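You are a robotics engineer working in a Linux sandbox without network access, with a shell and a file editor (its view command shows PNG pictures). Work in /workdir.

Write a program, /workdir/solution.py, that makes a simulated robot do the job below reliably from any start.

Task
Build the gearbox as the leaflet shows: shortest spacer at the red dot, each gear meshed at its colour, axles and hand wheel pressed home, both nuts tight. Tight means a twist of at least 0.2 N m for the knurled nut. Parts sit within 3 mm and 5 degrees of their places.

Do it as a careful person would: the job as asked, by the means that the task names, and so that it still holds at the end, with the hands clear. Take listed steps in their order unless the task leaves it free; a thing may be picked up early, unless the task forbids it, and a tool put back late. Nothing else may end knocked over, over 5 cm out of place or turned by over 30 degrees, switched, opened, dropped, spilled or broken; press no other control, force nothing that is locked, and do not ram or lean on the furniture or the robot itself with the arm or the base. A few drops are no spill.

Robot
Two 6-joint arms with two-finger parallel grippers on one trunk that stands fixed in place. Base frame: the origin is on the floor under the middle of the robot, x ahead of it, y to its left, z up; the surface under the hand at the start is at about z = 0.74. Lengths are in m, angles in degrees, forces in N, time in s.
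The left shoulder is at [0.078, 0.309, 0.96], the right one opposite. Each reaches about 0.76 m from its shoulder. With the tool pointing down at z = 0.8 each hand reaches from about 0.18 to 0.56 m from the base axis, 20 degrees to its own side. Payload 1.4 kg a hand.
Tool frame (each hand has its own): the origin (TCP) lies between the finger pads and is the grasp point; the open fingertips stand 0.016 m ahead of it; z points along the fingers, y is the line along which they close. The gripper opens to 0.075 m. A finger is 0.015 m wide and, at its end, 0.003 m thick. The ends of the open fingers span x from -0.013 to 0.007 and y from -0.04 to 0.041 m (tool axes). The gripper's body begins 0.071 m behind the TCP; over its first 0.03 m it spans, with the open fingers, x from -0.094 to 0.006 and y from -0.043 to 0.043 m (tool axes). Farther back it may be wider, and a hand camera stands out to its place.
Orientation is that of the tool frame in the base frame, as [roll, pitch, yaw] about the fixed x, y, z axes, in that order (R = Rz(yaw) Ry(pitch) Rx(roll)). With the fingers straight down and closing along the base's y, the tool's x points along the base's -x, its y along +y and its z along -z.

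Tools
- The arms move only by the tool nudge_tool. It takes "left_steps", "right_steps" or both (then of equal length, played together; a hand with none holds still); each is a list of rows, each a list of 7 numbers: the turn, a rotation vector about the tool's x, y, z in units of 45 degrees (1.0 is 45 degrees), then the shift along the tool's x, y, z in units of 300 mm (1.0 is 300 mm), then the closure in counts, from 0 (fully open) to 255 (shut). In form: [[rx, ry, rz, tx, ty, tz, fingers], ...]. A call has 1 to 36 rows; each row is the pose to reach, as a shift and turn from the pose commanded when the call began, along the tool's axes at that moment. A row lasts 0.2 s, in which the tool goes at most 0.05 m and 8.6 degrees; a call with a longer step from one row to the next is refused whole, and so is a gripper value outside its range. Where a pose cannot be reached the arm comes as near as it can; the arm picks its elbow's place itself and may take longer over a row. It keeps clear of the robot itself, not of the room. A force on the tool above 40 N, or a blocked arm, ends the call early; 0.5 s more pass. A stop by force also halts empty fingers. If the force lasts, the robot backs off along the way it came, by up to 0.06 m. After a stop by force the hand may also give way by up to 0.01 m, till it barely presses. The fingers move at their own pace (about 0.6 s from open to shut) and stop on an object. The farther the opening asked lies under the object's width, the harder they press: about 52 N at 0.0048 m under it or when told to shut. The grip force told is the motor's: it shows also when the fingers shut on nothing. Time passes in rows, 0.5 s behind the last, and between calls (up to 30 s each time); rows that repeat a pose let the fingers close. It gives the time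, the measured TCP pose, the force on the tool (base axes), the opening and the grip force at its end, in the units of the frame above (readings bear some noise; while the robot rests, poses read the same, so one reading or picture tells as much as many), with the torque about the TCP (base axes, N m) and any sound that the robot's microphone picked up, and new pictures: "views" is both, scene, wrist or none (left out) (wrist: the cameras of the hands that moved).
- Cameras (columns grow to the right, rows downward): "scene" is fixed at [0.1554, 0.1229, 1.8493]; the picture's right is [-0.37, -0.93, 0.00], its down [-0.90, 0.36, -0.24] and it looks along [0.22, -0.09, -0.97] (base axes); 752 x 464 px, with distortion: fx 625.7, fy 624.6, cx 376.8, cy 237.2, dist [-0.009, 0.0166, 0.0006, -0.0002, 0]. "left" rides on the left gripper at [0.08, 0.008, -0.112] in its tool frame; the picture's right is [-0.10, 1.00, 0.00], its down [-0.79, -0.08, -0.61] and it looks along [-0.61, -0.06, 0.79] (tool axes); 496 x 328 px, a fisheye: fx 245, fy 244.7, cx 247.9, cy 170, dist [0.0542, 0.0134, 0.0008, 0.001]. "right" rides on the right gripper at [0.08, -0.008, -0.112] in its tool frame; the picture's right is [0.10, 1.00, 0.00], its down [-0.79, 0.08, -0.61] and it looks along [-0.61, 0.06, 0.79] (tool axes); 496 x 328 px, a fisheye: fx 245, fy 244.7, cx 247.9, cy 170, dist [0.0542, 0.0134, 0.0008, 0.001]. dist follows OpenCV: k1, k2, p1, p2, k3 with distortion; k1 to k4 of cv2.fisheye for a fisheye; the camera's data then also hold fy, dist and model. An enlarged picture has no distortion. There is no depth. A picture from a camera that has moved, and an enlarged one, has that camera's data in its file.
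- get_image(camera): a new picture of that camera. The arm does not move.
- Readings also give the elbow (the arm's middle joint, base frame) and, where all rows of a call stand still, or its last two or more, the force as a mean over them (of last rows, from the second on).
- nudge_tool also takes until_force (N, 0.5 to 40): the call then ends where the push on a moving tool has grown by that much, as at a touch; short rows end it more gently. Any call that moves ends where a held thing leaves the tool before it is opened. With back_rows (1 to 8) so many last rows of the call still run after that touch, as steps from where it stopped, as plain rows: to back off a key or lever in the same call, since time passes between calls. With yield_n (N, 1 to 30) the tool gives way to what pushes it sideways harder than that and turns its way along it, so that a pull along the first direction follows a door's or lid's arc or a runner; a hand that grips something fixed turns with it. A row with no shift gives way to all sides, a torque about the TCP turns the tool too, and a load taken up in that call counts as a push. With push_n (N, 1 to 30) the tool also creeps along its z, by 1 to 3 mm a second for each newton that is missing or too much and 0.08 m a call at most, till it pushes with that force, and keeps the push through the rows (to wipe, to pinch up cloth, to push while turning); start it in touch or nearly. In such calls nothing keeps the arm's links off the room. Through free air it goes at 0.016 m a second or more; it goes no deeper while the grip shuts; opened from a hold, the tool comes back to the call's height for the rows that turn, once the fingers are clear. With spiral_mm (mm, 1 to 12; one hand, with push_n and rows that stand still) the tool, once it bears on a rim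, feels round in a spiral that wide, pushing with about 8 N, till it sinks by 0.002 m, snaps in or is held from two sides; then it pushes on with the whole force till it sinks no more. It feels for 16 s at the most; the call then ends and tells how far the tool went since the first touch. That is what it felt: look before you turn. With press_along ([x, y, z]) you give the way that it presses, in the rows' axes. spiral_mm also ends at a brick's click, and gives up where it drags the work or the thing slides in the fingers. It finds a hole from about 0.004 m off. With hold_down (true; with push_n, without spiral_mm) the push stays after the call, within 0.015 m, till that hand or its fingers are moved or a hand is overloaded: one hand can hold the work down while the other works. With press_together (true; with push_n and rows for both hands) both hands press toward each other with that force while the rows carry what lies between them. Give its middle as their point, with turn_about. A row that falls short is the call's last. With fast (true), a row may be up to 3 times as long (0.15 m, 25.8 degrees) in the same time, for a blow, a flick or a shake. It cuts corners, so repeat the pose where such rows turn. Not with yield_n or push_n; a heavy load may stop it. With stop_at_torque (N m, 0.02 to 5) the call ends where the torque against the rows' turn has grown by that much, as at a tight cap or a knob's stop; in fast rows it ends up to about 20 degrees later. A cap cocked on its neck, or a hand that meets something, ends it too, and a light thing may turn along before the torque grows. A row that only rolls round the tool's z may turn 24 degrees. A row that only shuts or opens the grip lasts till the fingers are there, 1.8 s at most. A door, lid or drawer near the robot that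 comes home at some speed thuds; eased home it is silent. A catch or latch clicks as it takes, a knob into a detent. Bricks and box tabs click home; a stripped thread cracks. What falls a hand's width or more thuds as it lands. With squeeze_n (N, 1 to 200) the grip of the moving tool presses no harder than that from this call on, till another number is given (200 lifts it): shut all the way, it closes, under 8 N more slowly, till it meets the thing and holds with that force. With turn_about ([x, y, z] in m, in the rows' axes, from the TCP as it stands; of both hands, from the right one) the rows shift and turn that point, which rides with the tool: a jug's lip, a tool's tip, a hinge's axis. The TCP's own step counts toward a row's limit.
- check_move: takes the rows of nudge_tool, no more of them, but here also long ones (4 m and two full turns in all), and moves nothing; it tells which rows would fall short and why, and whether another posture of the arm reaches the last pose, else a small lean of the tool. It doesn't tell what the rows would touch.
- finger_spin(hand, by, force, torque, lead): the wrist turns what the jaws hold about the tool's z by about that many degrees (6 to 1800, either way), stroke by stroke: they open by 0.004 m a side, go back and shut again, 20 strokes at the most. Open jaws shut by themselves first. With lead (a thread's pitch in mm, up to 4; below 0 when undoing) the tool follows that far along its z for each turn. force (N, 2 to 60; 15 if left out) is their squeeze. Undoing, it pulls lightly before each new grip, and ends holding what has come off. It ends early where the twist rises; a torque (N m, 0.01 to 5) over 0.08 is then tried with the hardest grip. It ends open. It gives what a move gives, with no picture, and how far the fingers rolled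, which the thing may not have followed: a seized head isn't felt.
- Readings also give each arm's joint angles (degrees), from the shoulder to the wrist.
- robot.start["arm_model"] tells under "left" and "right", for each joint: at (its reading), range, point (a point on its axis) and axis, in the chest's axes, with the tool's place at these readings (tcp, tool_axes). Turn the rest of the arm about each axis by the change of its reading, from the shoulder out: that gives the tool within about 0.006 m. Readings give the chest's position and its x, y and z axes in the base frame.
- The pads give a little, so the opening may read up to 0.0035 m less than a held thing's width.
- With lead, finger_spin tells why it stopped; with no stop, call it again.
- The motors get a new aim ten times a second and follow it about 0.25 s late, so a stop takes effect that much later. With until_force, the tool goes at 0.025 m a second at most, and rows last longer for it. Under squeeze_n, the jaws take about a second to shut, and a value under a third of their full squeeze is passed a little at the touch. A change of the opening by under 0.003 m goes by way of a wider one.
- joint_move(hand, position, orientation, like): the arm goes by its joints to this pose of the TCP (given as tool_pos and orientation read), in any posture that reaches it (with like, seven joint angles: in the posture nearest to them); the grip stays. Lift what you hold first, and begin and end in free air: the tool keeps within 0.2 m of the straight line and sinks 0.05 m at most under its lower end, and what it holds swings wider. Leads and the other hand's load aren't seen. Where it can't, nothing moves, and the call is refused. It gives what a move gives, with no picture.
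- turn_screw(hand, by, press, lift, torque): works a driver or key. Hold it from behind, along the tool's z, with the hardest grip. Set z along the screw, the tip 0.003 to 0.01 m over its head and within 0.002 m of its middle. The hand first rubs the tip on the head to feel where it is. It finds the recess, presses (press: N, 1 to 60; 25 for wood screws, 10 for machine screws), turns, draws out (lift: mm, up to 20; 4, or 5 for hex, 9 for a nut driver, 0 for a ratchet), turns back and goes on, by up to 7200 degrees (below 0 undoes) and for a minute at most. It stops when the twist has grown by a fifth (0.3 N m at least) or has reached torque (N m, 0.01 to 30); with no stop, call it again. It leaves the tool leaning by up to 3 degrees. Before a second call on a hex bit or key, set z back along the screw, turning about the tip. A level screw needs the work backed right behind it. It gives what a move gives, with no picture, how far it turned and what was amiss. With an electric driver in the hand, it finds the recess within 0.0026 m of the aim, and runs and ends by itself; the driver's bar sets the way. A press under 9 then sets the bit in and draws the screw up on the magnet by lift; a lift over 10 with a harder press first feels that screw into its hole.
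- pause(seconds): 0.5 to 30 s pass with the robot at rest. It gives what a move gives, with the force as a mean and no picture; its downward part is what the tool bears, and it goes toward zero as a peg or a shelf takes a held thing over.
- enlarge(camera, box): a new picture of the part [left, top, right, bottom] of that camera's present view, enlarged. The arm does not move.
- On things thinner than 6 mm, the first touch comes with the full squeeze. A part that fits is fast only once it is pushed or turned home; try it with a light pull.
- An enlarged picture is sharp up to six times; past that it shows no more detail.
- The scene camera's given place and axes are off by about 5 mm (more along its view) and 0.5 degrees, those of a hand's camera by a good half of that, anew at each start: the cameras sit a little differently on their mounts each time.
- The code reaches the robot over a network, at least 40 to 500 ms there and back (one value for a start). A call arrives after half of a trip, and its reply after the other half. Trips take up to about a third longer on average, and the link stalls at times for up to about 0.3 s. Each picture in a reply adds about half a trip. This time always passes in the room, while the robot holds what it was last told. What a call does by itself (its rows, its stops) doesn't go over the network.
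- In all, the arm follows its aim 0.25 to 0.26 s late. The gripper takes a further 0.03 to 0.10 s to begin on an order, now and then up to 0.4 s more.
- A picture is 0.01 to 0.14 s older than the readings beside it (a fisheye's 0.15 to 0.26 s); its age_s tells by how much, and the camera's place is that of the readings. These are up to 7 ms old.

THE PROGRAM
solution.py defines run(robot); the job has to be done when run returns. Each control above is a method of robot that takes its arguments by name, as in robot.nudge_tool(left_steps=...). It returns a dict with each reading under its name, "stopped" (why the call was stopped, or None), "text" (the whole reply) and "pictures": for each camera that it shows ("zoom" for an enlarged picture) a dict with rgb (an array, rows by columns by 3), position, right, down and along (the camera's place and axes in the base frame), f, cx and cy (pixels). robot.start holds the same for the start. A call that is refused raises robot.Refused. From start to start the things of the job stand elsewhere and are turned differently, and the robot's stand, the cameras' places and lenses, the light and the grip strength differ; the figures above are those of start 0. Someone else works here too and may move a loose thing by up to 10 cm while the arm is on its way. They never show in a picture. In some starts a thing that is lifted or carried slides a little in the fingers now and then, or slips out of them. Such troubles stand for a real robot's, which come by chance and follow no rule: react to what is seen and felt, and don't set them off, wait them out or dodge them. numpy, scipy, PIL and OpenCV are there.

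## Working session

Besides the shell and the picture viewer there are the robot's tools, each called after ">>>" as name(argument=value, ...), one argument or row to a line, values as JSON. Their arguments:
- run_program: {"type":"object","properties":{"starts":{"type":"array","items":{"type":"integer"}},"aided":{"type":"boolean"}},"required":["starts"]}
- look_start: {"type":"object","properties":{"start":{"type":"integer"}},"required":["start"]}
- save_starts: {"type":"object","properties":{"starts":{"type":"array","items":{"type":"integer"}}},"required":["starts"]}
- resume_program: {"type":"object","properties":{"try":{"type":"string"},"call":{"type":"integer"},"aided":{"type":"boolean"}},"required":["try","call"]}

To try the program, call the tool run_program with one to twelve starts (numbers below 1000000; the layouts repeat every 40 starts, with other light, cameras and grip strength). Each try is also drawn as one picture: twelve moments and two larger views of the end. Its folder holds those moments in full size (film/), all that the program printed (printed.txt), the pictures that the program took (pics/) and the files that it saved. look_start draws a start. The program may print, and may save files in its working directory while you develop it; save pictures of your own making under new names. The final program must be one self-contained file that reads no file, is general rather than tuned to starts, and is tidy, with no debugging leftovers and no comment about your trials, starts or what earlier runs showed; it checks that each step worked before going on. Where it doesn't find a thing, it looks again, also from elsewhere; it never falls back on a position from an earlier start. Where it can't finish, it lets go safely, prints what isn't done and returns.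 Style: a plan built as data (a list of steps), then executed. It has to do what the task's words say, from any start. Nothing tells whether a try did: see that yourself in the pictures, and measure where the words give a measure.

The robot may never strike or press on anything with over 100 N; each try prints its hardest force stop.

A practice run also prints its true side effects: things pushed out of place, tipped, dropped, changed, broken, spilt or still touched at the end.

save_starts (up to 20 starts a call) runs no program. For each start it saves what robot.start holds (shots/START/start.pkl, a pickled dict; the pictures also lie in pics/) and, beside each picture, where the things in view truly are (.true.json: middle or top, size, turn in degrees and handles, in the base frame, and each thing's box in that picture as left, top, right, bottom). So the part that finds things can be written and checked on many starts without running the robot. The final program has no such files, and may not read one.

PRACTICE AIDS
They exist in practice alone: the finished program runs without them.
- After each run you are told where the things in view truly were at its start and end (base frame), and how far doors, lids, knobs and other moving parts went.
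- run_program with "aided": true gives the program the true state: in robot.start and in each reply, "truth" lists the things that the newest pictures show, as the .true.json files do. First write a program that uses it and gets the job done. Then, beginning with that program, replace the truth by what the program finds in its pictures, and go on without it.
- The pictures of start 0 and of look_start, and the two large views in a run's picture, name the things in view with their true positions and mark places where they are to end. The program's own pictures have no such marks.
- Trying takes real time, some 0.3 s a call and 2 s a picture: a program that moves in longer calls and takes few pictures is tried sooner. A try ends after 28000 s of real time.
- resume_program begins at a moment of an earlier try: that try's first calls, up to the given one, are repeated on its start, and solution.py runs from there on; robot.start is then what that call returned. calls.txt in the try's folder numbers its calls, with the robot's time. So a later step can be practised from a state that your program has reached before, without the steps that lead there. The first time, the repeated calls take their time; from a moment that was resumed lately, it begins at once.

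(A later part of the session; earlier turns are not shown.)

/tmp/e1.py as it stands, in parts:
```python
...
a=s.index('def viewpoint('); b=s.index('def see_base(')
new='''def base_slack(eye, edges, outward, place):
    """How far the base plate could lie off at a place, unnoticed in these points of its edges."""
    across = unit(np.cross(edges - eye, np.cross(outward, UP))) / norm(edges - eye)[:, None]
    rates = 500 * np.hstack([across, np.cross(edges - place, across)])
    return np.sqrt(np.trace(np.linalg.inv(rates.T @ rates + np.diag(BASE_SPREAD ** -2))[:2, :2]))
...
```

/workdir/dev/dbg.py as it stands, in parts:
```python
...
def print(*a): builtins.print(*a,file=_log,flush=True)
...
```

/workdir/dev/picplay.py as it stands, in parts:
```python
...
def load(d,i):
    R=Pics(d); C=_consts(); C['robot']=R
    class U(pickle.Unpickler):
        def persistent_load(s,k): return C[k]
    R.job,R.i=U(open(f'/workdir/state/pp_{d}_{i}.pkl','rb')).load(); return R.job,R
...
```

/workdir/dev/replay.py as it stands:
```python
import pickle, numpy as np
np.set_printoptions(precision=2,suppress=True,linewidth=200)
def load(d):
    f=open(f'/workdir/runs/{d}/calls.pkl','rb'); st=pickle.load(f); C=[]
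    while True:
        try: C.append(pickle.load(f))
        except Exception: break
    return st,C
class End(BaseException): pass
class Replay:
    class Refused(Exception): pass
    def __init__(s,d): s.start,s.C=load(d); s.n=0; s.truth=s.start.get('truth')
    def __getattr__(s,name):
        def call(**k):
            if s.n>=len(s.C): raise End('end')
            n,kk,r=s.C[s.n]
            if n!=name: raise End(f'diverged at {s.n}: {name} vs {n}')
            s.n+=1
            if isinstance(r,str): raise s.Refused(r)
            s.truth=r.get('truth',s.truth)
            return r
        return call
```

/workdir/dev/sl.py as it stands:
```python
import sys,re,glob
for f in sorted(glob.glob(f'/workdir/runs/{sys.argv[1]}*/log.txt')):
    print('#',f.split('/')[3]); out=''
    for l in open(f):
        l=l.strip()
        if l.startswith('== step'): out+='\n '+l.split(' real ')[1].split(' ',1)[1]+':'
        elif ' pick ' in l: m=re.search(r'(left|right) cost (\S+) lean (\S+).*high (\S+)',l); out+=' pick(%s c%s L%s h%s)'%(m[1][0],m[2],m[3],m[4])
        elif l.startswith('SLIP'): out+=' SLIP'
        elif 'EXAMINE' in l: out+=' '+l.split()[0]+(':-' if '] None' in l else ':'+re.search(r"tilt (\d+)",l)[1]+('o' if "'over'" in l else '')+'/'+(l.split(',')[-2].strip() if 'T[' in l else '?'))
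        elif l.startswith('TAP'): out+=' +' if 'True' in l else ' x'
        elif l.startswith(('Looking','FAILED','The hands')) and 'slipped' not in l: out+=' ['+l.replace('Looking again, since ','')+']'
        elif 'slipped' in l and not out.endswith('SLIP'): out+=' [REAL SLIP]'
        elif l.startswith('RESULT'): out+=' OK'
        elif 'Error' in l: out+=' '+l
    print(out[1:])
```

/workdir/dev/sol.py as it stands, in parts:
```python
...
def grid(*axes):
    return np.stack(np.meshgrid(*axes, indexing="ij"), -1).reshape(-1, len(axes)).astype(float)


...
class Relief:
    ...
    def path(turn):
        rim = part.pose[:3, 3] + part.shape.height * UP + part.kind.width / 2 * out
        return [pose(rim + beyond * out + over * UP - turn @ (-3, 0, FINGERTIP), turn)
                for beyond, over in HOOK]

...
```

>>> run_program(
  starts=[64,67,65,71,200,204,209,210,211,213,215,217],
  aided=true,
)

```text
start 64: the program ran to its end; ended at 1653 s after 722 calls; force stops 0; side effects: none; picture: runs/037_start64/film.png
truly, at the start (base frame, m): gearbox base middle [0.28, -0.011, 0.792], turned -104.0 degrees; shortest spacer middle [0.384, 0.223, 0.75], turned 90.0 degrees; red gearbox gear middle [0.296, -0.287, 0.755], turned -90.0 degrees; short spacer middle [0.419, 0.388, 0.756], turned 137.0 degrees; blue gearbox gear middle [0.487, -0.464, 0.751], turned 104.0 degrees; long spacer middle [0.315, 0.144, 0.758], turned -165.0 degrees; green gearbox gear middle [0.296, -0.207, 0.755], turned -90.0 degrees; longest spacer middle [0.35, 0.281, 0.768], turned 170.0 degrees; orange gearbox gear middle [0.371, -0.282, 0.761], turned -90.0 degrees; gearbox pillar middle [0.224, -0.298, 0.771], turned -56.0 degrees; gearbox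 pillar middle [0.648, -0.345, 0.771], turned 109.0 degrees; gearbox bridge middle [0.299, 0.295, 0.759], turned -92.0 degrees; steel axle middle [0.457, 0.369, 0.788], turned -92.0 degrees; steel axle middle [0.455, 0.314, 0.788], turned -92.0 degrees; steel axle middle [0.453, 0.259, 0.788], turned -92.0 degrees; steel axle middle [0.45, 0.204, 0.788], turned -92.0 degrees
truly, at the end (base frame, m): gearbox base middle [0.28, -0.011, 0.792], turned -104.0 degrees; shortest spacer middle [0.294, 0.048, 0.768], turned 5.0 degrees; red gearbox gear middle [0.294, 0.048, 0.785], turned -26.0 degrees; short spacer middle [0.285, 0.008, 0.774], turned 116.0 degrees; blue gearbox gear middle [0.285, 0.008, 0.797], turned -161.0 degrees; long spacer middle [0.275, -0.031, 0.78], turned 164.0 degrees; green gearbox gear middle [0.275, -0.031, 0.809], turned -43.0 degrees; longest spacer middle [0.265, -0.07, 0.786], turned 133.0 degrees; orange gearbox gear middle [0.265, -0.071, 0.827], turned -50.0 degrees; gearbox pillar middle [0.254, -0.116, 0.793], turned -172.0 degrees; gearbox bridge middle [0.28, -0.012, 0.827], turned -104.0 degrees; steel axle middle [0.294, 0.047, 0.79], turned -143.0 degrees; steel axle middle [0.285, 0.008, 0.79], turned -133.0 degrees; steel axle middle [0.275, -0.031, 0.79], turned -163.0 degrees; steel axle middle [0.265, -0.07, 0.79], turned -153.0 degrees; knurled nut middle [0.306, 0.093, 0.836], turned 48.0 degrees

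start 67: the program ran to its end; ended at 1704 s after 882 calls; force stops 0; side effects: none; picture: runs/037_start67/film.png
truly, at the start (base frame, m): gearbox base middle [0.535, -0.027, 0.792], turned 15.0 degrees; shortest spacer middle [0.539, 0.231, 0.75], turned -98.0 degrees; red gearbox gear middle [0.446, -0.287, 0.755], turned -90.0 degrees; short spacer middle [0.534, 0.397, 0.756], turned -50.0 degrees; blue gearbox gear middle [0.507, -0.504, 0.751], turned -16.0 degrees; long spacer middle [0.512, 0.188, 0.762], turned -53.0 degrees; green gearbox gear middle [0.446, -0.207, 0.755], turned -90.0 degrees; longest spacer middle [0.479, 0.341, 0.768], turned -83.0 degrees; orange gearbox gear middle [0.521, -0.282, 0.761], turned -90.0 degrees; gearbox pillar middle [0.717, -0.297, 0.771], turned -24.0 degrees; gearbox pillar middle [0.416, -0.132, 0.771], turned -71.0 degrees; gearbox bridge middle [0.419, 0.289, 0.759], turned -88.0 degrees; steel axle middle [0.571, 0.374, 0.788], turned -88.0 degrees; steel axle middle [0.573, 0.319, 0.788], turned -88.0 degrees; steel axle middle [0.575, 0.264, 0.788], turned -88.0 degrees; steel axle middle [0.577, 0.209, 0.788], turned -88.0 degrees
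truly, at the end (base frame, m): gearbox base middle [0.535, -0.025, 0.792], turned 18.0 degrees; shortest spacer middle [0.478, -0.044, 0.768], turned -155.0 degrees; red gearbox gear middle [0.478, -0.043, 0.785], turned -70.0 degrees; short spacer middle [0.516, -0.032, 0.774], turned -120.0 degrees; blue gearbox gear middle [0.517, -0.031, 0.797], turned 42.0 degrees; long spacer middle [0.555, -0.019, 0.78], turned -90.0 degrees; green gearbox gear middle [0.555, -0.019, 0.809], turned -70.0 degrees; longest spacer middle [0.593, -0.006, 0.786], turned -131.0 degrees; orange gearbox gear middle [0.594, -0.006, 0.827], turned -73.0 degrees; gearbox pillar middle [0.638, 0.008, 0.793], turned 9.0 degrees; gearbox pillar middle [0.432, -0.058, 0.793], turned -58.0 degrees; gearbox bridge middle [0.536, -0.025, 0.827], turned 18.0 degrees; steel axle middle [0.516, -0.031, 0.79], turned -145.0 degrees; steel axle middle [0.555, -0.019, 0.79], turned -145.0 degrees; steel axle middle [0.593, -0.006, 0.79], turned -135.0 degrees; steel axle middle [0.478, -0.043, 0.79], turned -125.0 degrees

start 65: the program ran to its end; ended at 1460 s after 723 calls; force stops 0; side effects: none; picture: runs/037_start65/film.png
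truly, at the start (base frame, m): gearbox base middle [0.379, -0.005, 0.792], turned 52.0 degrees; shortest spacer middle [0.325, 0.272, 0.75], turned -159.0 degrees; red gearbox gear middle [0.296, -0.287, 0.755], turned -90.0 degrees; short spacer middle [0.31, 0.392, 0.756], turned -180.0 degrees; blue gearbox gear middle [0.417, -0.372, 0.755], turned 140.0 degrees; long spacer middle [0.399, 0.224, 0.762], turned -174.0 degrees; green gearbox gear middle [0.296, -0.207, 0.755], turned -90.0 degrees; longest spacer middle [0.406, 0.35, 0.768], turned 96.0 degrees; orange gearbox gear middle [0.371, -0.282, 0.761], turned -90.0 degrees; gearbox pillar middle [0.647, -0.348, 0.771], turned -14.0 degrees; gearbox pillar middle [0.385, -0.484, 0.771], turned 57.0 degrees; gearbox bridge middle [0.285, 0.275, 0.759], turned -82.0 degrees; steel axle middle [0.427, 0.376, 0.788], turned -82.0 degrees; steel axle middle [0.435, 0.322, 0.788], turned -82.0 degrees; steel axle middle [0.443, 0.267, 0.788], turned -82.0 degrees; steel axle middle [0.451, 0.213, 0.788], turned -82.0 degrees
truly, at the end (base frame, m): gearbox base middle [0.379, -0.005, 0.792], turned 51.0 degrees; shortest spacer middle [0.34, -0.052, 0.768], turned 62.0 degrees; red gearbox gear middle [0.34, -0.052, 0.785], turned -56.0 degrees; short spacer middle [0.366, -0.021, 0.774], turned 108.0 degrees; blue gearbox gear middle [0.366, -0.02, 0.797], turned -147.0 degrees; long spacer middle [0.391, 0.011, 0.78], turned 68.0 degrees; green gearbox gear middle [0.391, 0.011, 0.809], turned -149.0 degrees; longest spacer middle [0.416, 0.043, 0.786], turned 26.0 degrees; orange gearbox gear middle [0.417, 0.043, 0.827], turned -53.0 degrees; gearbox pillar middle [0.311, -0.089, 0.793], turned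 126.0 degrees; gearbox bridge middle [0.379, -0.005, 0.827], turned 51.0 degrees; steel axle middle [0.341, -0.052, 0.79], turned -143.0 degrees; steel axle middle [0.366, -0.02, 0.79], turned -133.0 degrees; steel axle middle [0.391, 0.011, 0.79], turned -113.0 degrees; steel axle middle [0.417, 0.043, 0.79], turned -112.0 degrees; knurled nut middle [0.311, -0.089, 0.836], turned -97.0 degrees

start 71: the program ran to its end; ended at 1630 s after 780 calls; force stops 0; side effects: none; picture: runs/037_start71/film.png
truly, at the start (base frame, m): gearbox base middle [0.438, 0.053, 0.792], turned 149.0 degrees; shortest spacer middle [0.428, 0.25, 0.75], turned -171.0 degrees; red gearbox gear middle [0.339, -0.223, 0.755], turned -91.0 degrees; short spacer middle [0.42, 0.47, 0.752], turned 116.0 degrees; blue gearbox gear middle [0.461, -0.42, 0.751], turned 92.0 degrees; long spacer middle [0.418, 0.201, 0.762], turned -145.0 degrees; green gearbox gear middle [0.341, -0.143, 0.755], turned -91.0 degrees; longest spacer middle [0.39, 0.357, 0.768], turned -115.0 degrees; orange gearbox gear middle [0.459, -0.197, 0.761], turned 93.0 degrees; gearbox pillar middle [0.7, -0.311, 0.771], turned 95.0 degrees; gearbox pillar middle [0.498, -0.263, 0.775], turned 123.0 degrees; gearbox bridge middle [0.323, 0.313, 0.759], turned -96.0 degrees; steel axle middle [0.486, 0.375, 0.788], turned -96.0 degrees; steel axle middle [0.48, 0.32, 0.788], turned -96.0 degrees; steel axle middle [0.474, 0.266, 0.788], turned -96.0 degrees; steel axle middle [0.468, 0.211, 0.788], turned -96.0 degrees
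truly, at the end (base frame, m): gearbox base middle [0.439, 0.058, 0.792], turned 151.0 degrees; shortest spacer middle [0.492, 0.029, 0.768], turned 173.0 degrees; red gearbox gear middle [0.492, 0.029, 0.785], turned -32.0 degrees; short spacer middle [0.457, 0.048, 0.774], turned -20.0 degrees; blue gearbox gear middle [0.457, 0.048, 0.797], turned 166.0 degrees; long spacer middle [0.422, 0.067, 0.78], turned 155.0 degrees; green gearbox gear middle [0.422, 0.067, 0.809], turned -74.0 degrees; longest spacer middle [0.387, 0.087, 0.786], turned -149.0 degrees; orange gearbox gear middle [0.387, 0.087, 0.827], turned 144.0 degrees; gearbox pillar middle [0.345, 0.11, 0.793], turned 100.0 degrees; gearbox pillar middle [0.534, 0.006, 0.793], turned 145.0 degrees; gearbox bridge middle [0.44, 0.058, 0.827], turned 151.0 degrees; steel axle middle [0.492, 0.029, 0.79], turned -134.0 degrees; steel axle middle [0.457, 0.048, 0.79], turned -124.0 degrees; steel axle middle [0.387, 0.087, 0.79], turned -124.0 degrees; steel axle middle [0.422, 0.067, 0.79], turned -114.0 degrees

start 200: the program ran to its end; ended at 1450 s after 791 calls; force stops 0; side effects: none; picture: runs/037_start200/film.png
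truly, at the start (base frame, m): gearbox base middle [0.424, 0.061, 0.792], turned 174.0 degrees; shortest spacer middle [0.383, 0.295, 0.75], turned 178.0 degrees; red gearbox gear middle [0.346, -0.237, 0.755], turned -90.0 degrees; short spacer middle [0.314, 0.5, 0.752], turned 44.0 degrees; blue gearbox gear middle [0.377, -0.406, 0.751], turned 102.0 degrees; long spacer middle [0.41, 0.215, 0.762], turned -141.0 degrees; green gearbox gear middle [0.346, -0.157, 0.755], turned -90.0 degrees; longest spacer middle [0.454, 0.383, 0.768], turned 7.0 degrees; orange gearbox gear middle [0.421, -0.232, 0.761], turned -90.0 degrees; gearbox pillar middle [0.62, -0.204, 0.771], turned 31.0 degrees; gearbox pillar middle [0.565, -0.028, 0.771], turned -160.0 degrees; gearbox bridge middle [0.329, 0.322, 0.759], turned -92.0 degrees; steel axle middle [0.487, 0.396, 0.788], turned -92.0 degrees; steel axle middle [0.485, 0.342, 0.788], turned -92.0 degrees; steel axle middle [0.483, 0.287, 0.788], turned -92.0 degrees; steel axle middle [0.481, 0.232, 0.788], turned -92.0 degrees
truly, at the end (base frame, m): gearbox base middle [0.426, 0.065, 0.792], turned 175.0 degrees; shortest spacer middle [0.485, 0.061, 0.768], turned 179.0 degrees; red gearbox gear middle [0.486, 0.061, 0.785], turned 18.0 degrees; short spacer middle [0.445, 0.064, 0.774], turned 76.0 degrees; blue gearbox gear middle [0.446, 0.064, 0.797], turned 126.0 degrees; long spacer middle [0.406, 0.067, 0.78], turned 152.0 degrees; green gearbox gear middle [0.406, 0.067, 0.809], turned -46.0 degrees; longest spacer middle [0.365, 0.071, 0.786], turned -64.0 degrees; orange gearbox gear middle [0.365, 0.071, 0.827], turned -144.0 degrees; gearbox pillar middle [0.318, 0.074, 0.793], turned 32.0 degrees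; gearbox pillar middle [0.533, 0.057, 0.793], turned -149.0 degrees; gearbox bridge middle [0.426, 0.066, 0.827], turned 175.0 degrees; steel axle middle [0.486, 0.061, 0.79], turned -130.0 degrees; steel axle middle [0.365, 0.071, 0.79], turned -121.0 degrees; steel axle middle [0.405, 0.067, 0.79], turned -111.0 degrees; steel axle middle [0.446, 0.064, 0.79], turned -100.0 degrees

start 204: the program ran to its end; ended at 1840 s after 771 calls; force stops 0; side effects: none; picture: runs/037_start204/film.png
truly, at the start (base frame, m): gearbox base middle [0.488, 0.106, 0.792], turned -87.0 degrees; shortest spacer middle [0.495, 0.373, 0.75], turned -35.0 degrees; red gearbox gear middle [0.401, -0.212, 0.755], turned 87.0 degrees; short spacer middle [0.493, 0.508, 0.756], turned -87.0 degrees; blue gearbox gear middle [0.487, -0.285, 0.755], turned -88.0 degrees; long spacer middle [0.432, 0.343, 0.762], turned -64.0 degrees; green gearbox gear middle [0.406, -0.128, 0.755], turned -88.0 degrees; longest spacer middle [0.426, 0.424, 0.768], turned -162.0 degrees; orange gearbox gear middle [0.514, -0.185, 0.761], turned 117.0 degrees; gearbox pillar middle [0.371, 0.014, 0.771], turned 114.0 degrees; gearbox pillar middle [0.403, -0.31, 0.775], turned 104.0 degrees; gearbox bridge middle [0.376, 0.404, 0.759], turned -87.0 degrees; steel axle middle [0.527, 0.492, 0.788], turned -87.0 degrees; steel axle middle [0.53, 0.438, 0.788], turned -87.0 degrees; steel axle middle [0.533, 0.383, 0.788], turned -87.0 degrees; steel axle middle [0.535, 0.328, 0.788], turned -87.0 degrees
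truly, at the end (base frame, m): gearbox base middle [0.486, 0.106, 0.792], turned -87.0 degrees; shortest spacer middle [0.483, 0.166, 0.768], turned -136.0 degrees; red gearbox gear middle [0.484, 0.167, 0.785], turned 127.0 degrees; short spacer middle [0.486, 0.126, 0.774], turned -111.0 degrees; blue gearbox gear middle [0.486, 0.127, 0.797], turned -38.0 degrees; long spacer middle [0.487, 0.086, 0.78], turned -77.0 degrees; green gearbox gear middle [0.488, 0.086, 0.809], turned -56.0 degrees; longest spacer middle [0.49, 0.045, 0.786], turned 127.0 degrees; orange gearbox gear middle [0.49, 0.045, 0.827], turned 170.0 degrees; gearbox pillar middle [0.482, 0.214, 0.793], turned 65.0 degrees; gearbox pillar middle [0.491, -0.002, 0.793], turned 174.0 degrees; gearbox bridge middle [0.487, 0.105, 0.827], turned -88.0 degrees; steel axle middle [0.485, 0.126, 0.79], turned -127.0 degrees; steel axle middle [0.49, 0.045, 0.79], turned -137.0 degrees; steel axle middle [0.484, 0.167, 0.79], turned -117.0 degrees; steel axle middle [0.487, 0.086, 0.79], turned -117.0 degrees

start 209: the program ran to its end; ended at 1498 s after 809 calls; force stops 0; side effects: none; picture: runs/037_start209/film.png
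truly, at the start (base frame, m): gearbox base middle [0.504, 0.107, 0.792], turned -87.0 degrees; shortest spacer middle [0.5, 0.356, 0.75], turned -116.0 degrees; red gearbox gear middle [0.405, -0.19, 0.755], turned -94.0 degrees; short spacer middle [0.541, 0.547, 0.752], turned -67.0 degrees; blue gearbox gear middle [0.475, -0.275, 0.755], turned -94.0 degrees; long spacer middle [0.437, 0.308, 0.762], turned 180.0 degrees; green gearbox gear middle [0.374, 0.042, 0.751], turned 24.0 degrees; longest spacer middle [0.486, 0.408, 0.768], turned -90.0 degrees; orange gearbox gear middle [0.508, -0.191, 0.761], turned -146.0 degrees; gearbox pillar middle [0.582, 0.15, 0.771], turned 11.0 degrees; gearbox pillar middle [0.584, -0.169, 0.775], turned -78.0 degrees; gearbox bridge middle [0.401, 0.383, 0.759], turned -90.0 degrees; steel axle middle [0.556, 0.463, 0.788], turned -90.0 degrees; steel axle middle [0.556, 0.408, 0.788], turned -90.0 degrees; steel axle middle [0.556, 0.353, 0.788], turned -90.0 degrees; steel axle middle [0.556, 0.298, 0.788], turned -90.0 degrees
truly, at the end (base frame, m): gearbox base middle [0.503, 0.107, 0.792], turned -87.0 degrees; shortest spacer middle [0.5, 0.166, 0.768], turned 144.0 degrees; red gearbox gear middle [0.5, 0.167, 0.785], turned -54.0 degrees; short spacer middle [0.502, 0.126, 0.774], turned -108.0 degrees; blue gearbox gear middle [0.502, 0.127, 0.797], turned -87.0 degrees; long spacer middle [0.504, 0.087, 0.78], turned 170.0 degrees; green gearbox gear middle [0.504, 0.087, 0.809], turned 41.0 degrees; longest spacer middle [0.507, 0.046, 0.786], turned -150.0 degrees; orange gearbox gear middle [0.507, 0.045, 0.827], turned -113.0 degrees; gearbox pillar middle [0.497, 0.215, 0.793], turned 21.0 degrees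; gearbox pillar middle [0.509, -0.001, 0.793], turned -28.0 degrees; gearbox bridge middle [0.504, 0.106, 0.827], turned -87.0 degrees; steel axle middle [0.504, 0.086, 0.79], turned -140.0 degrees; steel axle middle [0.507, 0.046, 0.79], turned -130.0 degrees; steel axle middle [0.5, 0.167, 0.79], turned -110.0 degrees; knurled nut middle [0.498, 0.214, 0.836], turned -81.0 degrees

start 210: the program ran to its end; ended at 1535 s after 784 calls; force stops 0; side effects: none; picture: runs/037_start210/film.png
truly, at the start (base frame, m): gearbox base middle [0.372, 0.056, 0.792], turned -55.0 degrees; shortest spacer middle [0.366, 0.293, 0.75], turned -66.0 degrees; red gearbox gear middle [0.324, -0.286, 0.755], turned -154.0 degrees; short spacer middle [0.367, 0.526, 0.752], turned -79.0 degrees; blue gearbox gear middle [0.447, -0.427, 0.751], turned 53.0 degrees; long spacer middle [0.407, 0.256, 0.762], turned -90.0 degrees; green gearbox gear middle [0.341, -0.14, 0.755], turned -92.0 degrees; longest spacer middle [0.417, 0.356, 0.768], turned 4.0 degrees; orange gearbox gear middle [0.413, -0.218, 0.761], turned -92.0 degrees; gearbox pillar middle [0.401, -0.277, 0.775], turned 94.0 degrees; gearbox pillar middle [0.664, -0.255, 0.771], turned 68.0 degrees; gearbox bridge middle [0.322, 0.341, 0.759], turned -90.0 degrees; steel axle middle [0.477, 0.421, 0.788], turned -90.0 degrees; steel axle middle [0.477, 0.366, 0.788], turned -90.0 degrees; steel axle middle [0.477, 0.311, 0.788], turned -90.0 degrees; steel axle middle [0.477, 0.256, 0.788], turned -90.0 degrees
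truly, at the end (base frame, m): gearbox base middle [0.371, 0.056, 0.792], turned -55.0 degrees; red gearbox gear middle [0.337, 0.106, 0.785], turned -56.0 degrees; short spacer middle [0.36, 0.072, 0.774], turned -67.0 degrees; blue gearbox gear middle [0.36, 0.073, 0.797], turned 177.0 degrees; long spacer middle [0.383, 0.04, 0.78], turned -70.0 degrees; green gearbox gear middle [0.383, 0.039, 0.809], turned -153.0 degrees; longest spacer middle [0.406, 0.006, 0.786], turned -116.0 degrees; orange gearbox gear middle [0.406, 0.007, 0.827], turned -154.0 degrees; gearbox pillar middle [0.31, 0.145, 0.793], turned 152.0 degrees; gearbox pillar middle [0.433, -0.033, 0.793], turned 169.0 degrees; gearbox bridge middle [0.372, 0.056, 0.827], turned -55.0 degrees; steel axle middle [0.383, 0.039, 0.79], turned -150.0 degrees; steel axle middle [0.337, 0.106, 0.79], turned -140.0 degrees; steel axle middle [0.36, 0.072, 0.79], turned -130.0 degrees; knurled nut middle [0.31, 0.145, 0.836], turned -90.0 degrees; knurled nut middle [0.433, -0.033, 0.836], turned -113.0 degrees

start 211: the program ran to its end; ended at 1642 s after 851 calls; force stops 0; side effects: none; picture: runs/037_start211/film.png
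truly, at the start (base frame, m): gearbox base middle [0.484, 0.079, 0.792], turned 12.0 degrees; shortest spacer middle [0.428, 0.297, 0.75], turned -102.0 degrees; red gearbox gear middle [0.395, -0.277, 0.755], turned -90.0 degrees; short spacer middle [0.448, 0.447, 0.756], turned 37.0 degrees; blue gearbox gear middle [0.47, -0.357, 0.755], turned -90.0 degrees; long spacer middle [0.467, 0.268, 0.762], turned 157.0 degrees; green gearbox gear middle [0.4, -0.062, 0.751], turned 175.0 degrees; longest spacer middle [0.431, 0.356, 0.768], turned 141.0 degrees; orange gearbox gear middle [0.47, -0.272, 0.761], turned -90.0 degrees; gearbox pillar middle [0.601, -0.061, 0.771], turned -127.0 degrees; gearbox pillar middle [0.368, -0.204, 0.775], turned 61.0 degrees; gearbox bridge middle [0.38, 0.369, 0.759], turned -98.0 degrees; steel axle middle [0.544, 0.428, 0.788], turned -98.0 degrees; steel axle middle [0.536, 0.373, 0.788], turned -98.0 degrees; steel axle middle [0.529, 0.319, 0.788], turned -98.0 degrees; steel axle middle [0.522, 0.264, 0.788], turned -98.0 degrees
truly, at the end (base frame, m): gearbox base middle [0.48, 0.089, 0.792], turned 17.0 degrees; red gearbox gear middle [0.422, 0.072, 0.785], turned -79.0 degrees; short spacer middle [0.46, 0.083, 0.774], turned -69.0 degrees; blue gearbox gear middle [0.46, 0.083, 0.797], turned -44.0 degrees; long spacer middle [0.499, 0.095, 0.78], turned 113.0 degrees; green gearbox gear middle [0.499, 0.094, 0.809], turned -151.0 degrees; longest spacer middle [0.538, 0.106, 0.786], turned 142.0 degrees; orange gearbox gear middle [0.538, 0.107, 0.827], turned -65.0 degrees; gearbox pillar middle [0.583, 0.12, 0.793], turned -161.0 degrees; gearbox pillar middle [0.376, 0.058, 0.793], turned -153.0 degrees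; gearbox bridge middle [0.479, 0.089, 0.827], turned 17.0 degrees; steel axle middle [0.538, 0.107, 0.79], turned -123.0 degrees; steel axle middle [0.422, 0.071, 0.79], turned -122.0 degrees; steel axle middle [0.499, 0.095, 0.79], turned -103.0 degrees; steel axle middle [0.46, 0.083, 0.79], turned -113.0 degrees; knurled nut middle [0.376, 0.058, 0.836], turned -83.0 degrees

start 213: the program ran to its end; ended at 1831 s after 1103 calls; force stops 0; side effects: none; picture: runs/037_start213/film.png
truly, at the start (base frame, m): gearbox base middle [0.423, 0.133, 0.792], turned 167.0 degrees; shortest spacer middle [0.476, 0.39, 0.75], turned -24.0 degrees; red gearbox gear middle [0.373, -0.134, 0.755], turned -7.0 degrees; short spacer middle [0.443, 0.597, 0.752], turned -139.0 degrees; blue gearbox gear middle [0.463, -0.208, 0.755], turned -89.0 degrees; long spacer middle [0.502, 0.32, 0.762], turned 51.0 degrees; green gearbox gear middle [0.386, -0.049, 0.755], turned -89.0 degrees; longest spacer middle [0.507, 0.447, 0.768], turned -112.0 degrees; orange gearbox gear middle [0.462, -0.124, 0.761], turned -89.0 degrees; gearbox pillar middle [0.505, 0.26, 0.771], turned -177.0 degrees; gearbox pillar middle [0.658, -0.286, 0.771], turned 130.0 degrees; gearbox bridge middle [0.393, 0.44, 0.759], turned -92.0 degrees; steel axle middle [0.551, 0.513, 0.788], turned -92.0 degrees; steel axle middle [0.549, 0.458, 0.788], turned -92.0 degrees; steel axle middle [0.546, 0.403, 0.788], turned -92.0 degrees; steel axle middle [0.544, 0.348, 0.788], turned -92.0 degrees
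truly, at the end (base frame, m): gearbox base middle [0.423, 0.133, 0.792], turned 167.0 degrees; shortest spacer middle [0.482, 0.121, 0.768], turned 137.0 degrees; red gearbox gear middle [0.373, -0.134, 0.755], turned -7.0 degrees; short spacer middle [0.443, 0.13, 0.774], turned -29.0 degrees; blue gearbox gear middle [0.463, -0.208, 0.755], turned -89.0 degrees; long spacer middle [0.404, 0.138, 0.78], turned -16.0 degrees; green gearbox gear middle [0.386, -0.049, 0.755], turned -89.0 degrees; longest spacer middle [0.358, 0.146, 0.786], turned -137.0 degrees; orange gearbox gear middle [0.462, -0.124, 0.761], turned -89.0 degrees; gearbox pillar middle [0.505, 0.26, 0.771], turned -177.0 degrees; gearbox pillar middle [0.658, -0.286, 0.771], turned 130.0 degrees; gearbox bridge middle [0.393, 0.439, 0.759], turned -92.0 degrees; steel axle middle [0.397, 0.13, 0.766], turned -129.0 degrees; steel axle middle [0.443, 0.129, 0.79], turned -143.0 degrees; steel axle middle [0.482, 0.12, 0.79], turned -123.0 degrees; steel axle middle [0.404, 0.138, 0.79], turned -123.0 degrees

start 215: the program ran to its end; ended at 1753 s after 803 calls; force stops 0; side effects: none; picture: runs/037_start215/film.png
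truly, at the start (base frame, m): gearbox base middle [0.488, 0.078, 0.792], turned -5.0 degrees; shortest spacer middle [0.481, 0.23, 0.75], turned -70.0 degrees; red gearbox gear middle [0.45, -0.28, 0.755], turned -58.0 degrees; short spacer middle [0.584, 0.46, 0.752], turned -43.0 degrees; blue gearbox gear middle [0.533, -0.393, 0.755], turned -95.0 degrees; long spacer middle [0.548, 0.193, 0.762], turned 7.0 degrees; green gearbox gear middle [0.467, -0.049, 0.751], turned 154.0 degrees; longest spacer middle [0.546, 0.337, 0.768], turned 146.0 degrees; orange gearbox gear middle [0.54, -0.308, 0.761], turned -95.0 degrees; gearbox pillar middle [0.524, -0.175, 0.771], turned 40.0 degrees; gearbox pillar middle [0.382, -0.353, 0.771], turned -168.0 degrees; gearbox bridge middle [0.436, 0.284, 0.759], turned -88.0 degrees; steel axle middle [0.588, 0.368, 0.788], turned -88.0 degrees; steel axle middle [0.59, 0.313, 0.788], turned -88.0 degrees; steel axle middle [0.592, 0.258, 0.788], turned -88.0 degrees; steel axle middle [0.593, 0.203, 0.788], turned -88.0 degrees
truly, at the end (base frame, m): gearbox base middle [0.489, 0.08, 0.792], turned -3.0 degrees; shortest spacer middle [0.428, 0.084, 0.768], turned -141.0 degrees; red gearbox gear middle [0.428, 0.084, 0.785], turned -62.0 degrees; short spacer middle [0.468, 0.081, 0.774], turned -59.0 degrees; blue gearbox gear middle [0.468, 0.081, 0.797], turned -95.0 degrees; long spacer middle [0.508, 0.079, 0.78], turned -12.0 degrees; green gearbox gear middle [0.508, 0.079, 0.809], turned 166.0 degrees; longest spacer middle [0.549, 0.077, 0.786], turned 81.0 degrees; orange gearbox gear middle [0.55, 0.077, 0.827], turned -52.0 degrees; gearbox pillar middle [0.597, 0.073, 0.793], turned 71.0 degrees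; gearbox pillar middle [0.381, 0.086, 0.793], turned -107.0 degrees; gearbox bridge middle [0.489, 0.079, 0.827], turned -4.0 degrees; steel axle middle [0.468, 0.081, 0.79], turned -117.0 degrees; steel axle middle [0.428, 0.084, 0.79], turned -116.0 degrees; steel axle middle [0.509, 0.079, 0.79], turned -107.0 degrees; steel axle middle [0.549, 0.077, 0.79], turned -97.0 degrees

start 217: the program ran to its end; ended at 1604 s after 812 calls; force stops 0; side effects: none; picture: runs/037_start217/film.png
truly, at the start (base frame, m): gearbox base middle [0.482, 0.006, 0.792], turned -98.0 degrees; shortest spacer middle [0.536, 0.253, 0.75], turned -90.0 degrees; red gearbox gear middle [0.446, -0.287, 0.755], turned -90.0 degrees; short spacer middle [0.444, 0.462, 0.752], turned -149.0 degrees; blue gearbox gear middle [0.521, -0.367, 0.755], turned -90.0 degrees; long spacer middle [0.499, 0.182, 0.762], turned 29.0 degrees; green gearbox gear middle [0.446, -0.207, 0.755], turned -90.0 degrees; longest spacer middle [0.508, 0.342, 0.768], turned 7.0 degrees; orange gearbox gear middle [0.541, -0.289, 0.761], turned 1.0 degrees; gearbox pillar middle [0.383, -0.291, 0.771], turned 85.0 degrees; gearbox pillar middle [0.357, -0.246, 0.771], turned 175.0 degrees; gearbox bridge middle [0.451, 0.283, 0.759], turned -90.0 degrees; steel axle middle [0.606, 0.363, 0.788], turned -90.0 degrees; steel axle middle [0.606, 0.308, 0.788], turned -90.0 degrees; steel axle middle [0.606, 0.253, 0.788], turned -90.0 degrees; steel axle middle [0.606, 0.198, 0.788], turned -90.0 degrees
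truly, at the end (base frame, m): gearbox base middle [0.482, 0.005, 0.792], turned -98.0 degrees; red gearbox gear middle [0.491, 0.065, 0.785], turned -37.0 degrees; short spacer middle [0.485, 0.025, 0.774], turned -168.0 degrees; blue gearbox gear middle [0.485, 0.026, 0.797], turned -20.0 degrees; long spacer middle [0.48, -0.015, 0.78], turned -22.0 degrees; green gearbox gear middle [0.48, -0.015, 0.809], turned -68.0 degrees; longest spacer middle [0.474, -0.055, 0.786], turned -35.0 degrees; orange gearbox gear middle [0.474, -0.055, 0.827], turned 69.0 degrees; gearbox pillar middle [0.466, -0.101, 0.793], turned 15.0 degrees; gearbox pillar middle [0.498, 0.112, 0.793], turned -144.0 degrees; gearbox bridge middle [0.482, 0.005, 0.827], turned -98.0 degrees; steel axle middle [0.479, -0.015, 0.79], turned -140.0 degrees; steel axle middle [0.491, 0.065, 0.79], turned -120.0 degrees; steel axle middle [0.485, 0.025, 0.79], turned -121.0 degrees; knurled nut middle [0.498, 0.112, 0.836], turned 149.0 degrees; knurled nut middle [0.467, -0.101, 0.836], turned 59.0 degrees
```

```bash
cd /workdir && python3 dev/sl.py 037 | grep -E '^#|\[|x x|pick.*pick' | cut -c1-330; for d in runs/037_*; do tail -n 2 $d/log.txt | tr '\n' ' ' | cut -c1-150; echo; done
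```

```text
# 037_start200
 red gear: pick(r c2.0 L40 h0) [the red gear is not where it was.] pick(r c1.9 L40 h0) + OK
# 037_start204
 24 mm spacer: pick(l c2.9 L10 h0) [the 24 mm spacer is not where it was.] pick(l c2.9 L5 h0) + OK
# 037_start209
 bridge: pick(l c1.1 L10 h0) x x x x + OK
# 037_start210
 bridge: pick(l c0.7 L5 h0) x x x + OK
 nut: pick(r c1.1 L20 h0) [the nut is not where it was.] pick(r c1.1 L20 h0) + OK
# 037_start211
 blue gear: pick(r c1.5 L25 h0) [the blue gear is not where it was.] pick(r c1.4 L25 h0) + OK
 hand wheel: pick(r c1.9 L45 h0) x x x + OK
# 037_start213
 axle: pick(l c0.2 L25 h0) x + [the axle is not in the fingers.] [the axle is not to be seen at its seat.] [the axle is not in the fingers.] OK
 48 mm spacer: pick(l c2.7 L0 h0) + + + + + + + + + [the 48 mm spacer is not to be seen at its seat.] [the 48 mm spacer is not to be seen at its seat.] [the 48 mm spacer is not to be seen at its seat.] [the 48 mm spacer is not to be seen at its seat.] [the 48 mm spacer is not to be seen at its seat.]
# 037_start215
 hand wheel: pick(r c1.6 L40 h0) x x + OK
# 037_start217
 nut: pick(r c1.9 L40 h0) [the nut is not in the fingers.] c575:- c583:0/? pick(r c1.9 L35 h0) + OK
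# 037_start64
# 037_start65
# 037_start67
 nut: pick(r c1.4 L35 h0) pick(l c2.3 L50 h0) x x + OK
# 037_start71
 nut: pick(r c1.3 L0 h5) pick(l c0.3 L0 h0) + OK
The gearbox is built. END 791 2753 

The gearbox is built. END 771 3155 

The gearbox is built. END 809 2750 

The gearbox is built. END 784 2762 

The gearbox is built. END 851 3015 

Stopped, since the 48 mm spacer is not to be seen at its seat. Not done: 48 mm spacer, red gear, blue gear, green gear, orange gear, pillar, pillar, b

The gearbox is built. END 803 3207 

The gearbox is built. END 812 2927 

The gearbox is built. END 722 2848 

The gearbox is built. END 723 2676 

The gearbox is built. END 882 3226 

The gearbox is built. END 780 2914 
```

```bash
cd /workdir && awk '/== step 3 /,/== step 4 /' runs/037_start213/log.txt | cut -c1-170 | head -150
```

```text
== step 3 call 189 t 312.9 real 597 axle
 c190 pick axle [545.9 504.5] left cost 0.2 lean 25 yaws 20 330 drop 0 high 0
   v27 see_loose axle 0.89 [0.7 0.9 -1.2] [0.1 -0.0 0.0]
   v28 see_loose axle 0.94 [2.4 1.2 -0.4] [0.1 0.0 0.0]
   v29 see_loose axle 0.91 [0.9 1.1 0.2] [0.0 -0.0 -0.0]
  width 6.6
   v30 base 0.99 [-0.5 0.1 0.4] [-0.1 0.1 -0.0] 2
  c201 go [30.0] off [-0.6 -0.3 30.8] F [-0.1 0.7 0.4] 
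   v31 see_grip axle 0.83 [-1.1 0.6 -0.4] [-0.1 -0.2 0.0]
   v32 base 0.98 [0.1 -1.1 -1.1] [-0.2 0.1 -0.1] 2
  c204 go [30.0] off [-2.1 -0.6 30.4] F [0.3 1.5 0.3] 
  c205 go [24.0] off [-1.7 -0.0 24.8] F [0.0 0.5 0.3] 
   v33 follow_base 0.95 [-0.2 0.7 -0.0] [0.1 0.1 0.0] 2
  c207 go [20.0] off [-0.2 -0.9 21.5] F [0.0 0.2 0.8] 
  c208 go [11.0] off [-0.3 -0.3 14.8] F [-2.1 1.0 13.0] 
  c209 go [6.0] off [5.2 0.1 10.1] F [0.4 -0.3 3.5] 
  TAP False aside [0.0 0.0] sway [0.0 0.0] h -5.4
  c210 go [30.0] off [-0.3 0.7 29.4] F [-0.3 -0.1 -1.5] 
   v34 see_grip axle 0.80 [-2.4 1.1 -3.1] [0.2 0.9 -0.0]
   v35 base 0.97 [0.6 0.3 -0.2] [-0.1 0.1 0.1] 2
  c213 go [30.0] off [0.0 -0.0 29.6] F [0.6 -0.6 -1.1] 
  c214 go [24.0] off [-0.1 -0.4 24.9] F [0.0 1.1 -0.1] 
   v36 follow_base 0.96 [-0.6 -0.7 -0.5] [0.0 0.0 -0.1] 2
  c216 go [20.0] off [-0.5 0.2 21.2] F [0.6 0.1 1.2] 
  c217 go [11.0] off [-0.7 -0.1 11.6] F [0.3 0.9 3.0] 
  TAP True aside [0.0 0.0] sway [0.0 0.0] h -4.0
  c218 go [-8.0] off [25.1 -0.6 3.3] F [0.7 -0.7 13.9] 
  c219 go [-11.0] off [26.9 -0.3 1.5] F [-1.7 0.0 17.0] 
  c220 go [-14.0] off [30.1 -0.5 0.3] F [-1.6 1.0 16.5] 
  c221 go [-17.0] off [33.0 -1.2 -1.2] F [-1.1 0.0 18.3] 
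  c222 go [-19.0] off [35.9 -0.6 -2.8] F [-0.7 0.3 17.4] 
  c223 go [-0.1] off [23.9 -0.8 4.9] F [3.6 -1.8 -3.7] 
   v37 base 0.93 [0.5 1.4 -0.2] [-0.0 0.2 0.2] 2
   v38 see_seated axle 0.46 [-0.0 -0.2 7.2] [-0.6 0.2 0.0]
   v39 base 0.95 [0.1 -0.1 0.1] [0.1 0.0 0.0] 2
   v40 see_seated axle 0.18 [0.0 -0.2 8.6] [0.3 0.1 0.0]
   v41 base 0.99 [-0.6 -0.3 -0.6] [-0.1 0.2 -0.0] 2
   v42 see_seated axle 0.20 [1.2 0.8 -9.8] [-0.4 0.3 0.0]
   v43 base 0.95 [0.1 -1.2 -0.6] [-0.1 0.2 -0.2] 2
Looking again, since the axle is not in the fingers.
   v44 base 0.97 [0.3 -0.2 -0.0] [-0.1 0.1 0.1] 2
   v45 see_seated axle 0.39 [0.5 -0.2 1.5] [-0.2 0.3 -0.0]
   v46 base 0.99 [1.2 0.9 1.0] [0.1 -0.1 0.2] 2
   v47 see_seated axle 0.12 [-0.3 -0.4 -4.1] [-0.4 -0.2 -0.0]
   v48 base 0.95 [-2.4 -0.8 -1.2] [-0.1 0.3 -0.4] 2
   v49 see_seated axle 0.15 [0.5 0.5 -2.2] [-0.1 -0.1 0.0]
Looking again, since the axle is not to be seen at its seat.
   v50 base 0.98 [0.6 -0.6 0.1] [-0.1 0.1 -0.1] 2
   v51 see_seated axle 0.42 [0.4 -0.3 -1.0] [-0.2 0.2 -0.0]
   v52 base 0.99 [0.8 0.8 0.1] [-0.0 -0.0 0.2] 2
   v53 see_seated axle 0.13 [-0.3 0.4 -11.6] [-0.1 -0.4 0.0]
   v54 base 0.96 [-1.4 -1.1 -0.2] [-0.2 0.1 -0.2] 2
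   v55 see_seated axle 0.15 [1.0 0.6 -9.1] [-0.3 0.3 -0.0]
   v56 base 0.91 [1.1 2.4 -0.8] [-0.1 0.2 0.3] 2
Looking again, since the axle is not in the fingers.
   v57 base 0.97 [-0.3 -1.5 0.2] [-0.1 0.1 -0.1] 2
   v58 see_seated axle 0.43 [0.7 -0.6 -11.3] [0.1 0.7 -0.0]
   v59 base 0.98 [0.7 0.7 0.4] [0.0 -0.0 0.1] 2
   v60 see_seated axle 0.19 [-0.2 -0.9 -5.2] [0.2 -0.2 -0.0]
   v61 base 0.98 [-0.9 -0.5 -0.6] [-0.0 0.1 -0.0] 2
   v62 see_seated axle 0.15 [1.2 0.5 -2.6] [-0.1 -0.1 0.0]
 RESULT T[376, 140, 757, 844, 19, -150.0] base T[423, 133, 740, 844, 0, 167.0]
== step 4 call 367 t 602.1 real 1028 12 mm spacer
```

```bash
cd /workdir && cat dev/tl.py dev/mv.py | cut -c1-220; grep -n "def grid" -A8 dev/viz.py | cut -c1-200; cat > /tmp/t.py <<'EOF'
import pickle,sys,numpy as np
f=open('/workdir/runs/037_start213/calls.pkl','rb'); pickle.load(f); n=0
while n<226:
    name,k,r=pickle.load(f); n+=1
    if n>=196:
        t=[t for t in r.get('truth') or [] if 'axle' in t['name']]
        t=min(t,key=lambda t:t['centre'][0]) if t else None
        print(n,name,r.get('left_tool_pos'),r.get('left_orientation'),r.get('left_grip_width'),t and (t['centre'],t['foot_top_z'],t['tilt']), [l for l in r['text'].splitlines() if 'heard' in l])
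EOF
python3 /tmp/t.py
```

```text
import sys; sys.path.insert(0,'/workdir/dev')
from replay import load
st,C=load(sys.argv[1]); o=sum(1 for _ in open(f'/workdir/runs/{sys.argv[1]}/calls.txt'))-len(C); seen=set()
for i,(n,k,r) in enumerate(C):
    if isinstance(r,str): continue
    for t in r.get('truth',[]):
        if any(a in t['name'] for a in sys.argv[2:]):
            s=(t['name'],*[round(1000*v) for v in t['centre'][:2]+t['foot_top_z']],t['tilt'],t['yaw'])
            if s not in seen: seen.add(s); print(i+1+o,n,*s)
import sys,glob; sys.path.insert(0,'/workdir/dev')
import viz,numpy as np
from PIL import Image
d=glob.glob(f'/workdir/runs/{sys.argv[1]}*' if '_' not in sys.argv[1] else f'/workdir/runs/{sys.argv[1]}')[0]; fs=sorted(glob.glob(d+'/v*.jpg'))
if len(sys.argv)>2:
    ix=[]
    for a in sys.argv[2:]:
        a=a.split('-'); ix+=range(int(a[0]),int(a[-1])+1)
    fs=[fs[i] for i in ix if i<len(fs)]
viz.grid([np.array(Image.open(f)) for f in fs],min(len(fs),5 if len(fs)>8 else 4),size=300 if len(fs)>8 else 380)
3:def grid(ims,cols,out='/tmp/a.png',size=None):
4-    if size: ims=[cv2.resize(i,(size,int(size*i.shape[0]/i.shape[1])),interpolation=cv2.INTER_AREA if size<i.shape[1] else cv2.INTER_CUBIC) for i in ims]
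5-    w=max(i.shape[1] for i in ims); h=max(i.shape[0] for i in ims); rows=(len(ims)+cols-1)//cols
6-    m=np.zeros((rows*h,cols*w,3),np.uint8)
7-    for k,i in enumerate(ims):
8-        if i.ndim==2: i=np.dstack([i]*3)
9-        m[(k//cols)*h:(k//cols)*h+i.shape[0],(k%cols)*w:(k%cols)*w+i.shape[1]]=i
10-    Image.fromarray(m).save(out)
11-def overlay(G,p,items,crop=None,scale=2,gain=1.0):
196 enlarge None None None ([0.404, 0.138, 0.79], [0.746, 0.834], 0) []
197 nudge_tool [0.5492, 0.5116, 0.8199] [178.2, 25.2, -159.4] 0.0066 ([0.404, 0.138, 0.79], [0.746, 0.834], 0) []
198 nudge_tool [0.549, 0.5118, 0.848] [178.3, 24.8, -159.4] 0.0066 ([0.404, 0.138, 0.79], [0.746, 0.834], 0) []
199 nudge_tool [0.3607, 0.1497, 0.9345] [179.7, 24.4, 151.1] 0.0066 ([0.361, 0.149, 0.902], [0.858, 0.946], 1) []
200 enlarge None None None ([0.361, 0.149, 0.902], [0.858, 0.946], 1) []
201 nudge_tool [0.3606, 0.1477, 0.8536] [179.7, 24.7, 151.0] 0.0066 ([0.361, 0.148, 0.822], [0.778, 0.866], 0) []
202 enlarge None None None ([0.361, 0.148, 0.822], [0.778, 0.866], 0) []
203 enlarge None None None ([0.361, 0.148, 0.822], [0.778, 0.866], 0) []
204 nudge_tool [0.3605, 0.1465, 0.852] [179.7, 24.6, 150.9] 0.0066 ([0.361, 0.148, 0.821], [0.777, 0.865], 0) []
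205 nudge_tool [0.361, 0.1468, 0.8463] [179.7, 24.6, 151.0] 0.0066 ([0.362, 0.147, 0.815], [0.771, 0.859], 0) []
206 enlarge None None None ([0.362, 0.147, 0.815], [0.771, 0.859], 0) []
207 nudge_tool [0.3617, 0.1459, 0.8431] [179.7, 24.6, 151.0] 0.0066 ([0.363, 0.147, 0.812], [0.768, 0.856], 0) []
208 nudge_tool [0.3617, 0.1465, 0.8363] [179.7, 24.7, 151.0] 0.0066 ([0.363, 0.147, 0.806], [0.762, 0.85], 0) []
209 nudge_tool [0.3654, 0.1449, 0.8315] [179.6, 25.9, 151.0] 0.0067 ([0.366, 0.146, 0.801], [0.757, 0.845], 2) []
210 nudge_tool [0.3622, 0.1474, 0.851] [179.6, 24.7, 151.1] 0.0066 ([0.361, 0.148, 0.819], [0.775, 0.863], 4) []
211 enlarge None None None ([0.361, 0.148, 0.819], [0.775, 0.863], 4) []
212 enlarge None None None ([0.361, 0.148, 0.819], [0.775, 0.864], 4) []
213 nudge_tool [0.3642, 0.146, 0.8552] [179.3, 25.5, 150.9] 0.0066 ([0.364, 0.147, 0.824], [0.779, 0.868], 3) []
214 nudge_tool [0.3639, 0.1457, 0.8505] [179.3, 25.5, 150.9] 0.0066 ([0.364, 0.147, 0.82], [0.775, 0.864], 3) []
215 enlarge None None None ([0.364, 0.147, 0.82], [0.775, 0.864], 3) []
216 nudge_tool [0.3632, 0.1458, 0.8463] [179.3, 25.5, 150.8] 0.0066 ([0.363, 0.147, 0.815], [0.771, 0.859], 3) []
217 nudge_tool [0.3628, 0.1456, 0.8366] [179.3, 25.5, 150.8] 0.0066 ([0.363, 0.147, 0.806], [0.762, 0.85], 3) []
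218 nudge_tool [0.38, 0.136, 0.8278] [179.4, 30.3, 150.9] 0.0066 ([0.375, 0.14, 0.8], [0.757, 0.844], 17) []
219 nudge_tool [0.3812, 0.1356, 0.8259] [179.3, 30.7, 150.9] 0.0066 ([0.376, 0.14, 0.8], [0.756, 0.843], 18) []
220 nudge_tool [0.3832, 0.1342, 0.8246] [179.3, 31.3, 150.9] 0.0067 ([0.377, 0.139, 0.799], [0.756, 0.842], 21) []
221 nudge_tool [0.385, 0.1325, 0.8231] [179.3, 31.7, 150.7] 0.0068 ([0.378, 0.138, 0.798], [0.755, 0.841], 23) []
222 nudge_tool [0.3871, 0.1319, 0.8214] [179.2, 32.3, 150.8] 0.0068 ([0.379, 0.138, 0.797], [0.755, 0.84], 25) []
223 nudge_tool [0.3791, 0.136, 0.8295] [179.2, 30.0, 150.7] 0.0068 ([0.374, 0.141, 0.801], [0.757, 0.845], 16) []
224 nudge_tool [0.3649, 0.144, 0.8252] [179.5, 25.8, 151.1] 0.0128 ([0.375, 0.14, 0.801], [0.758, 0.845], 18) []
225 nudge_tool [0.3651, 0.1458, 0.8753] [179.5, 25.5, 151.3] 0.0128 ([0.376, 0.14, 0.801], [0.757, 0.844], 19) []
226 nudge_tool [0.3651, 0.1457, 0.8754] [179.5, 25.5, 151.2] 0.0128 ([0.376, 0.14, 0.801], [0.757, 0.844], 19) []
```

```bash
cd /workdir && python3 - <<'EOF'
import sys; sys.path.insert(0,'dev'); import viz, numpy as np
from PIL import Image
viz.grid([np.array(Image.open(f'runs/037_start213/v{n:03d}.jpg')) for n in (31,34,36,38,40,42)],3,'/tmp/a.png',450)
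EOF
```

```text
(no output)
```

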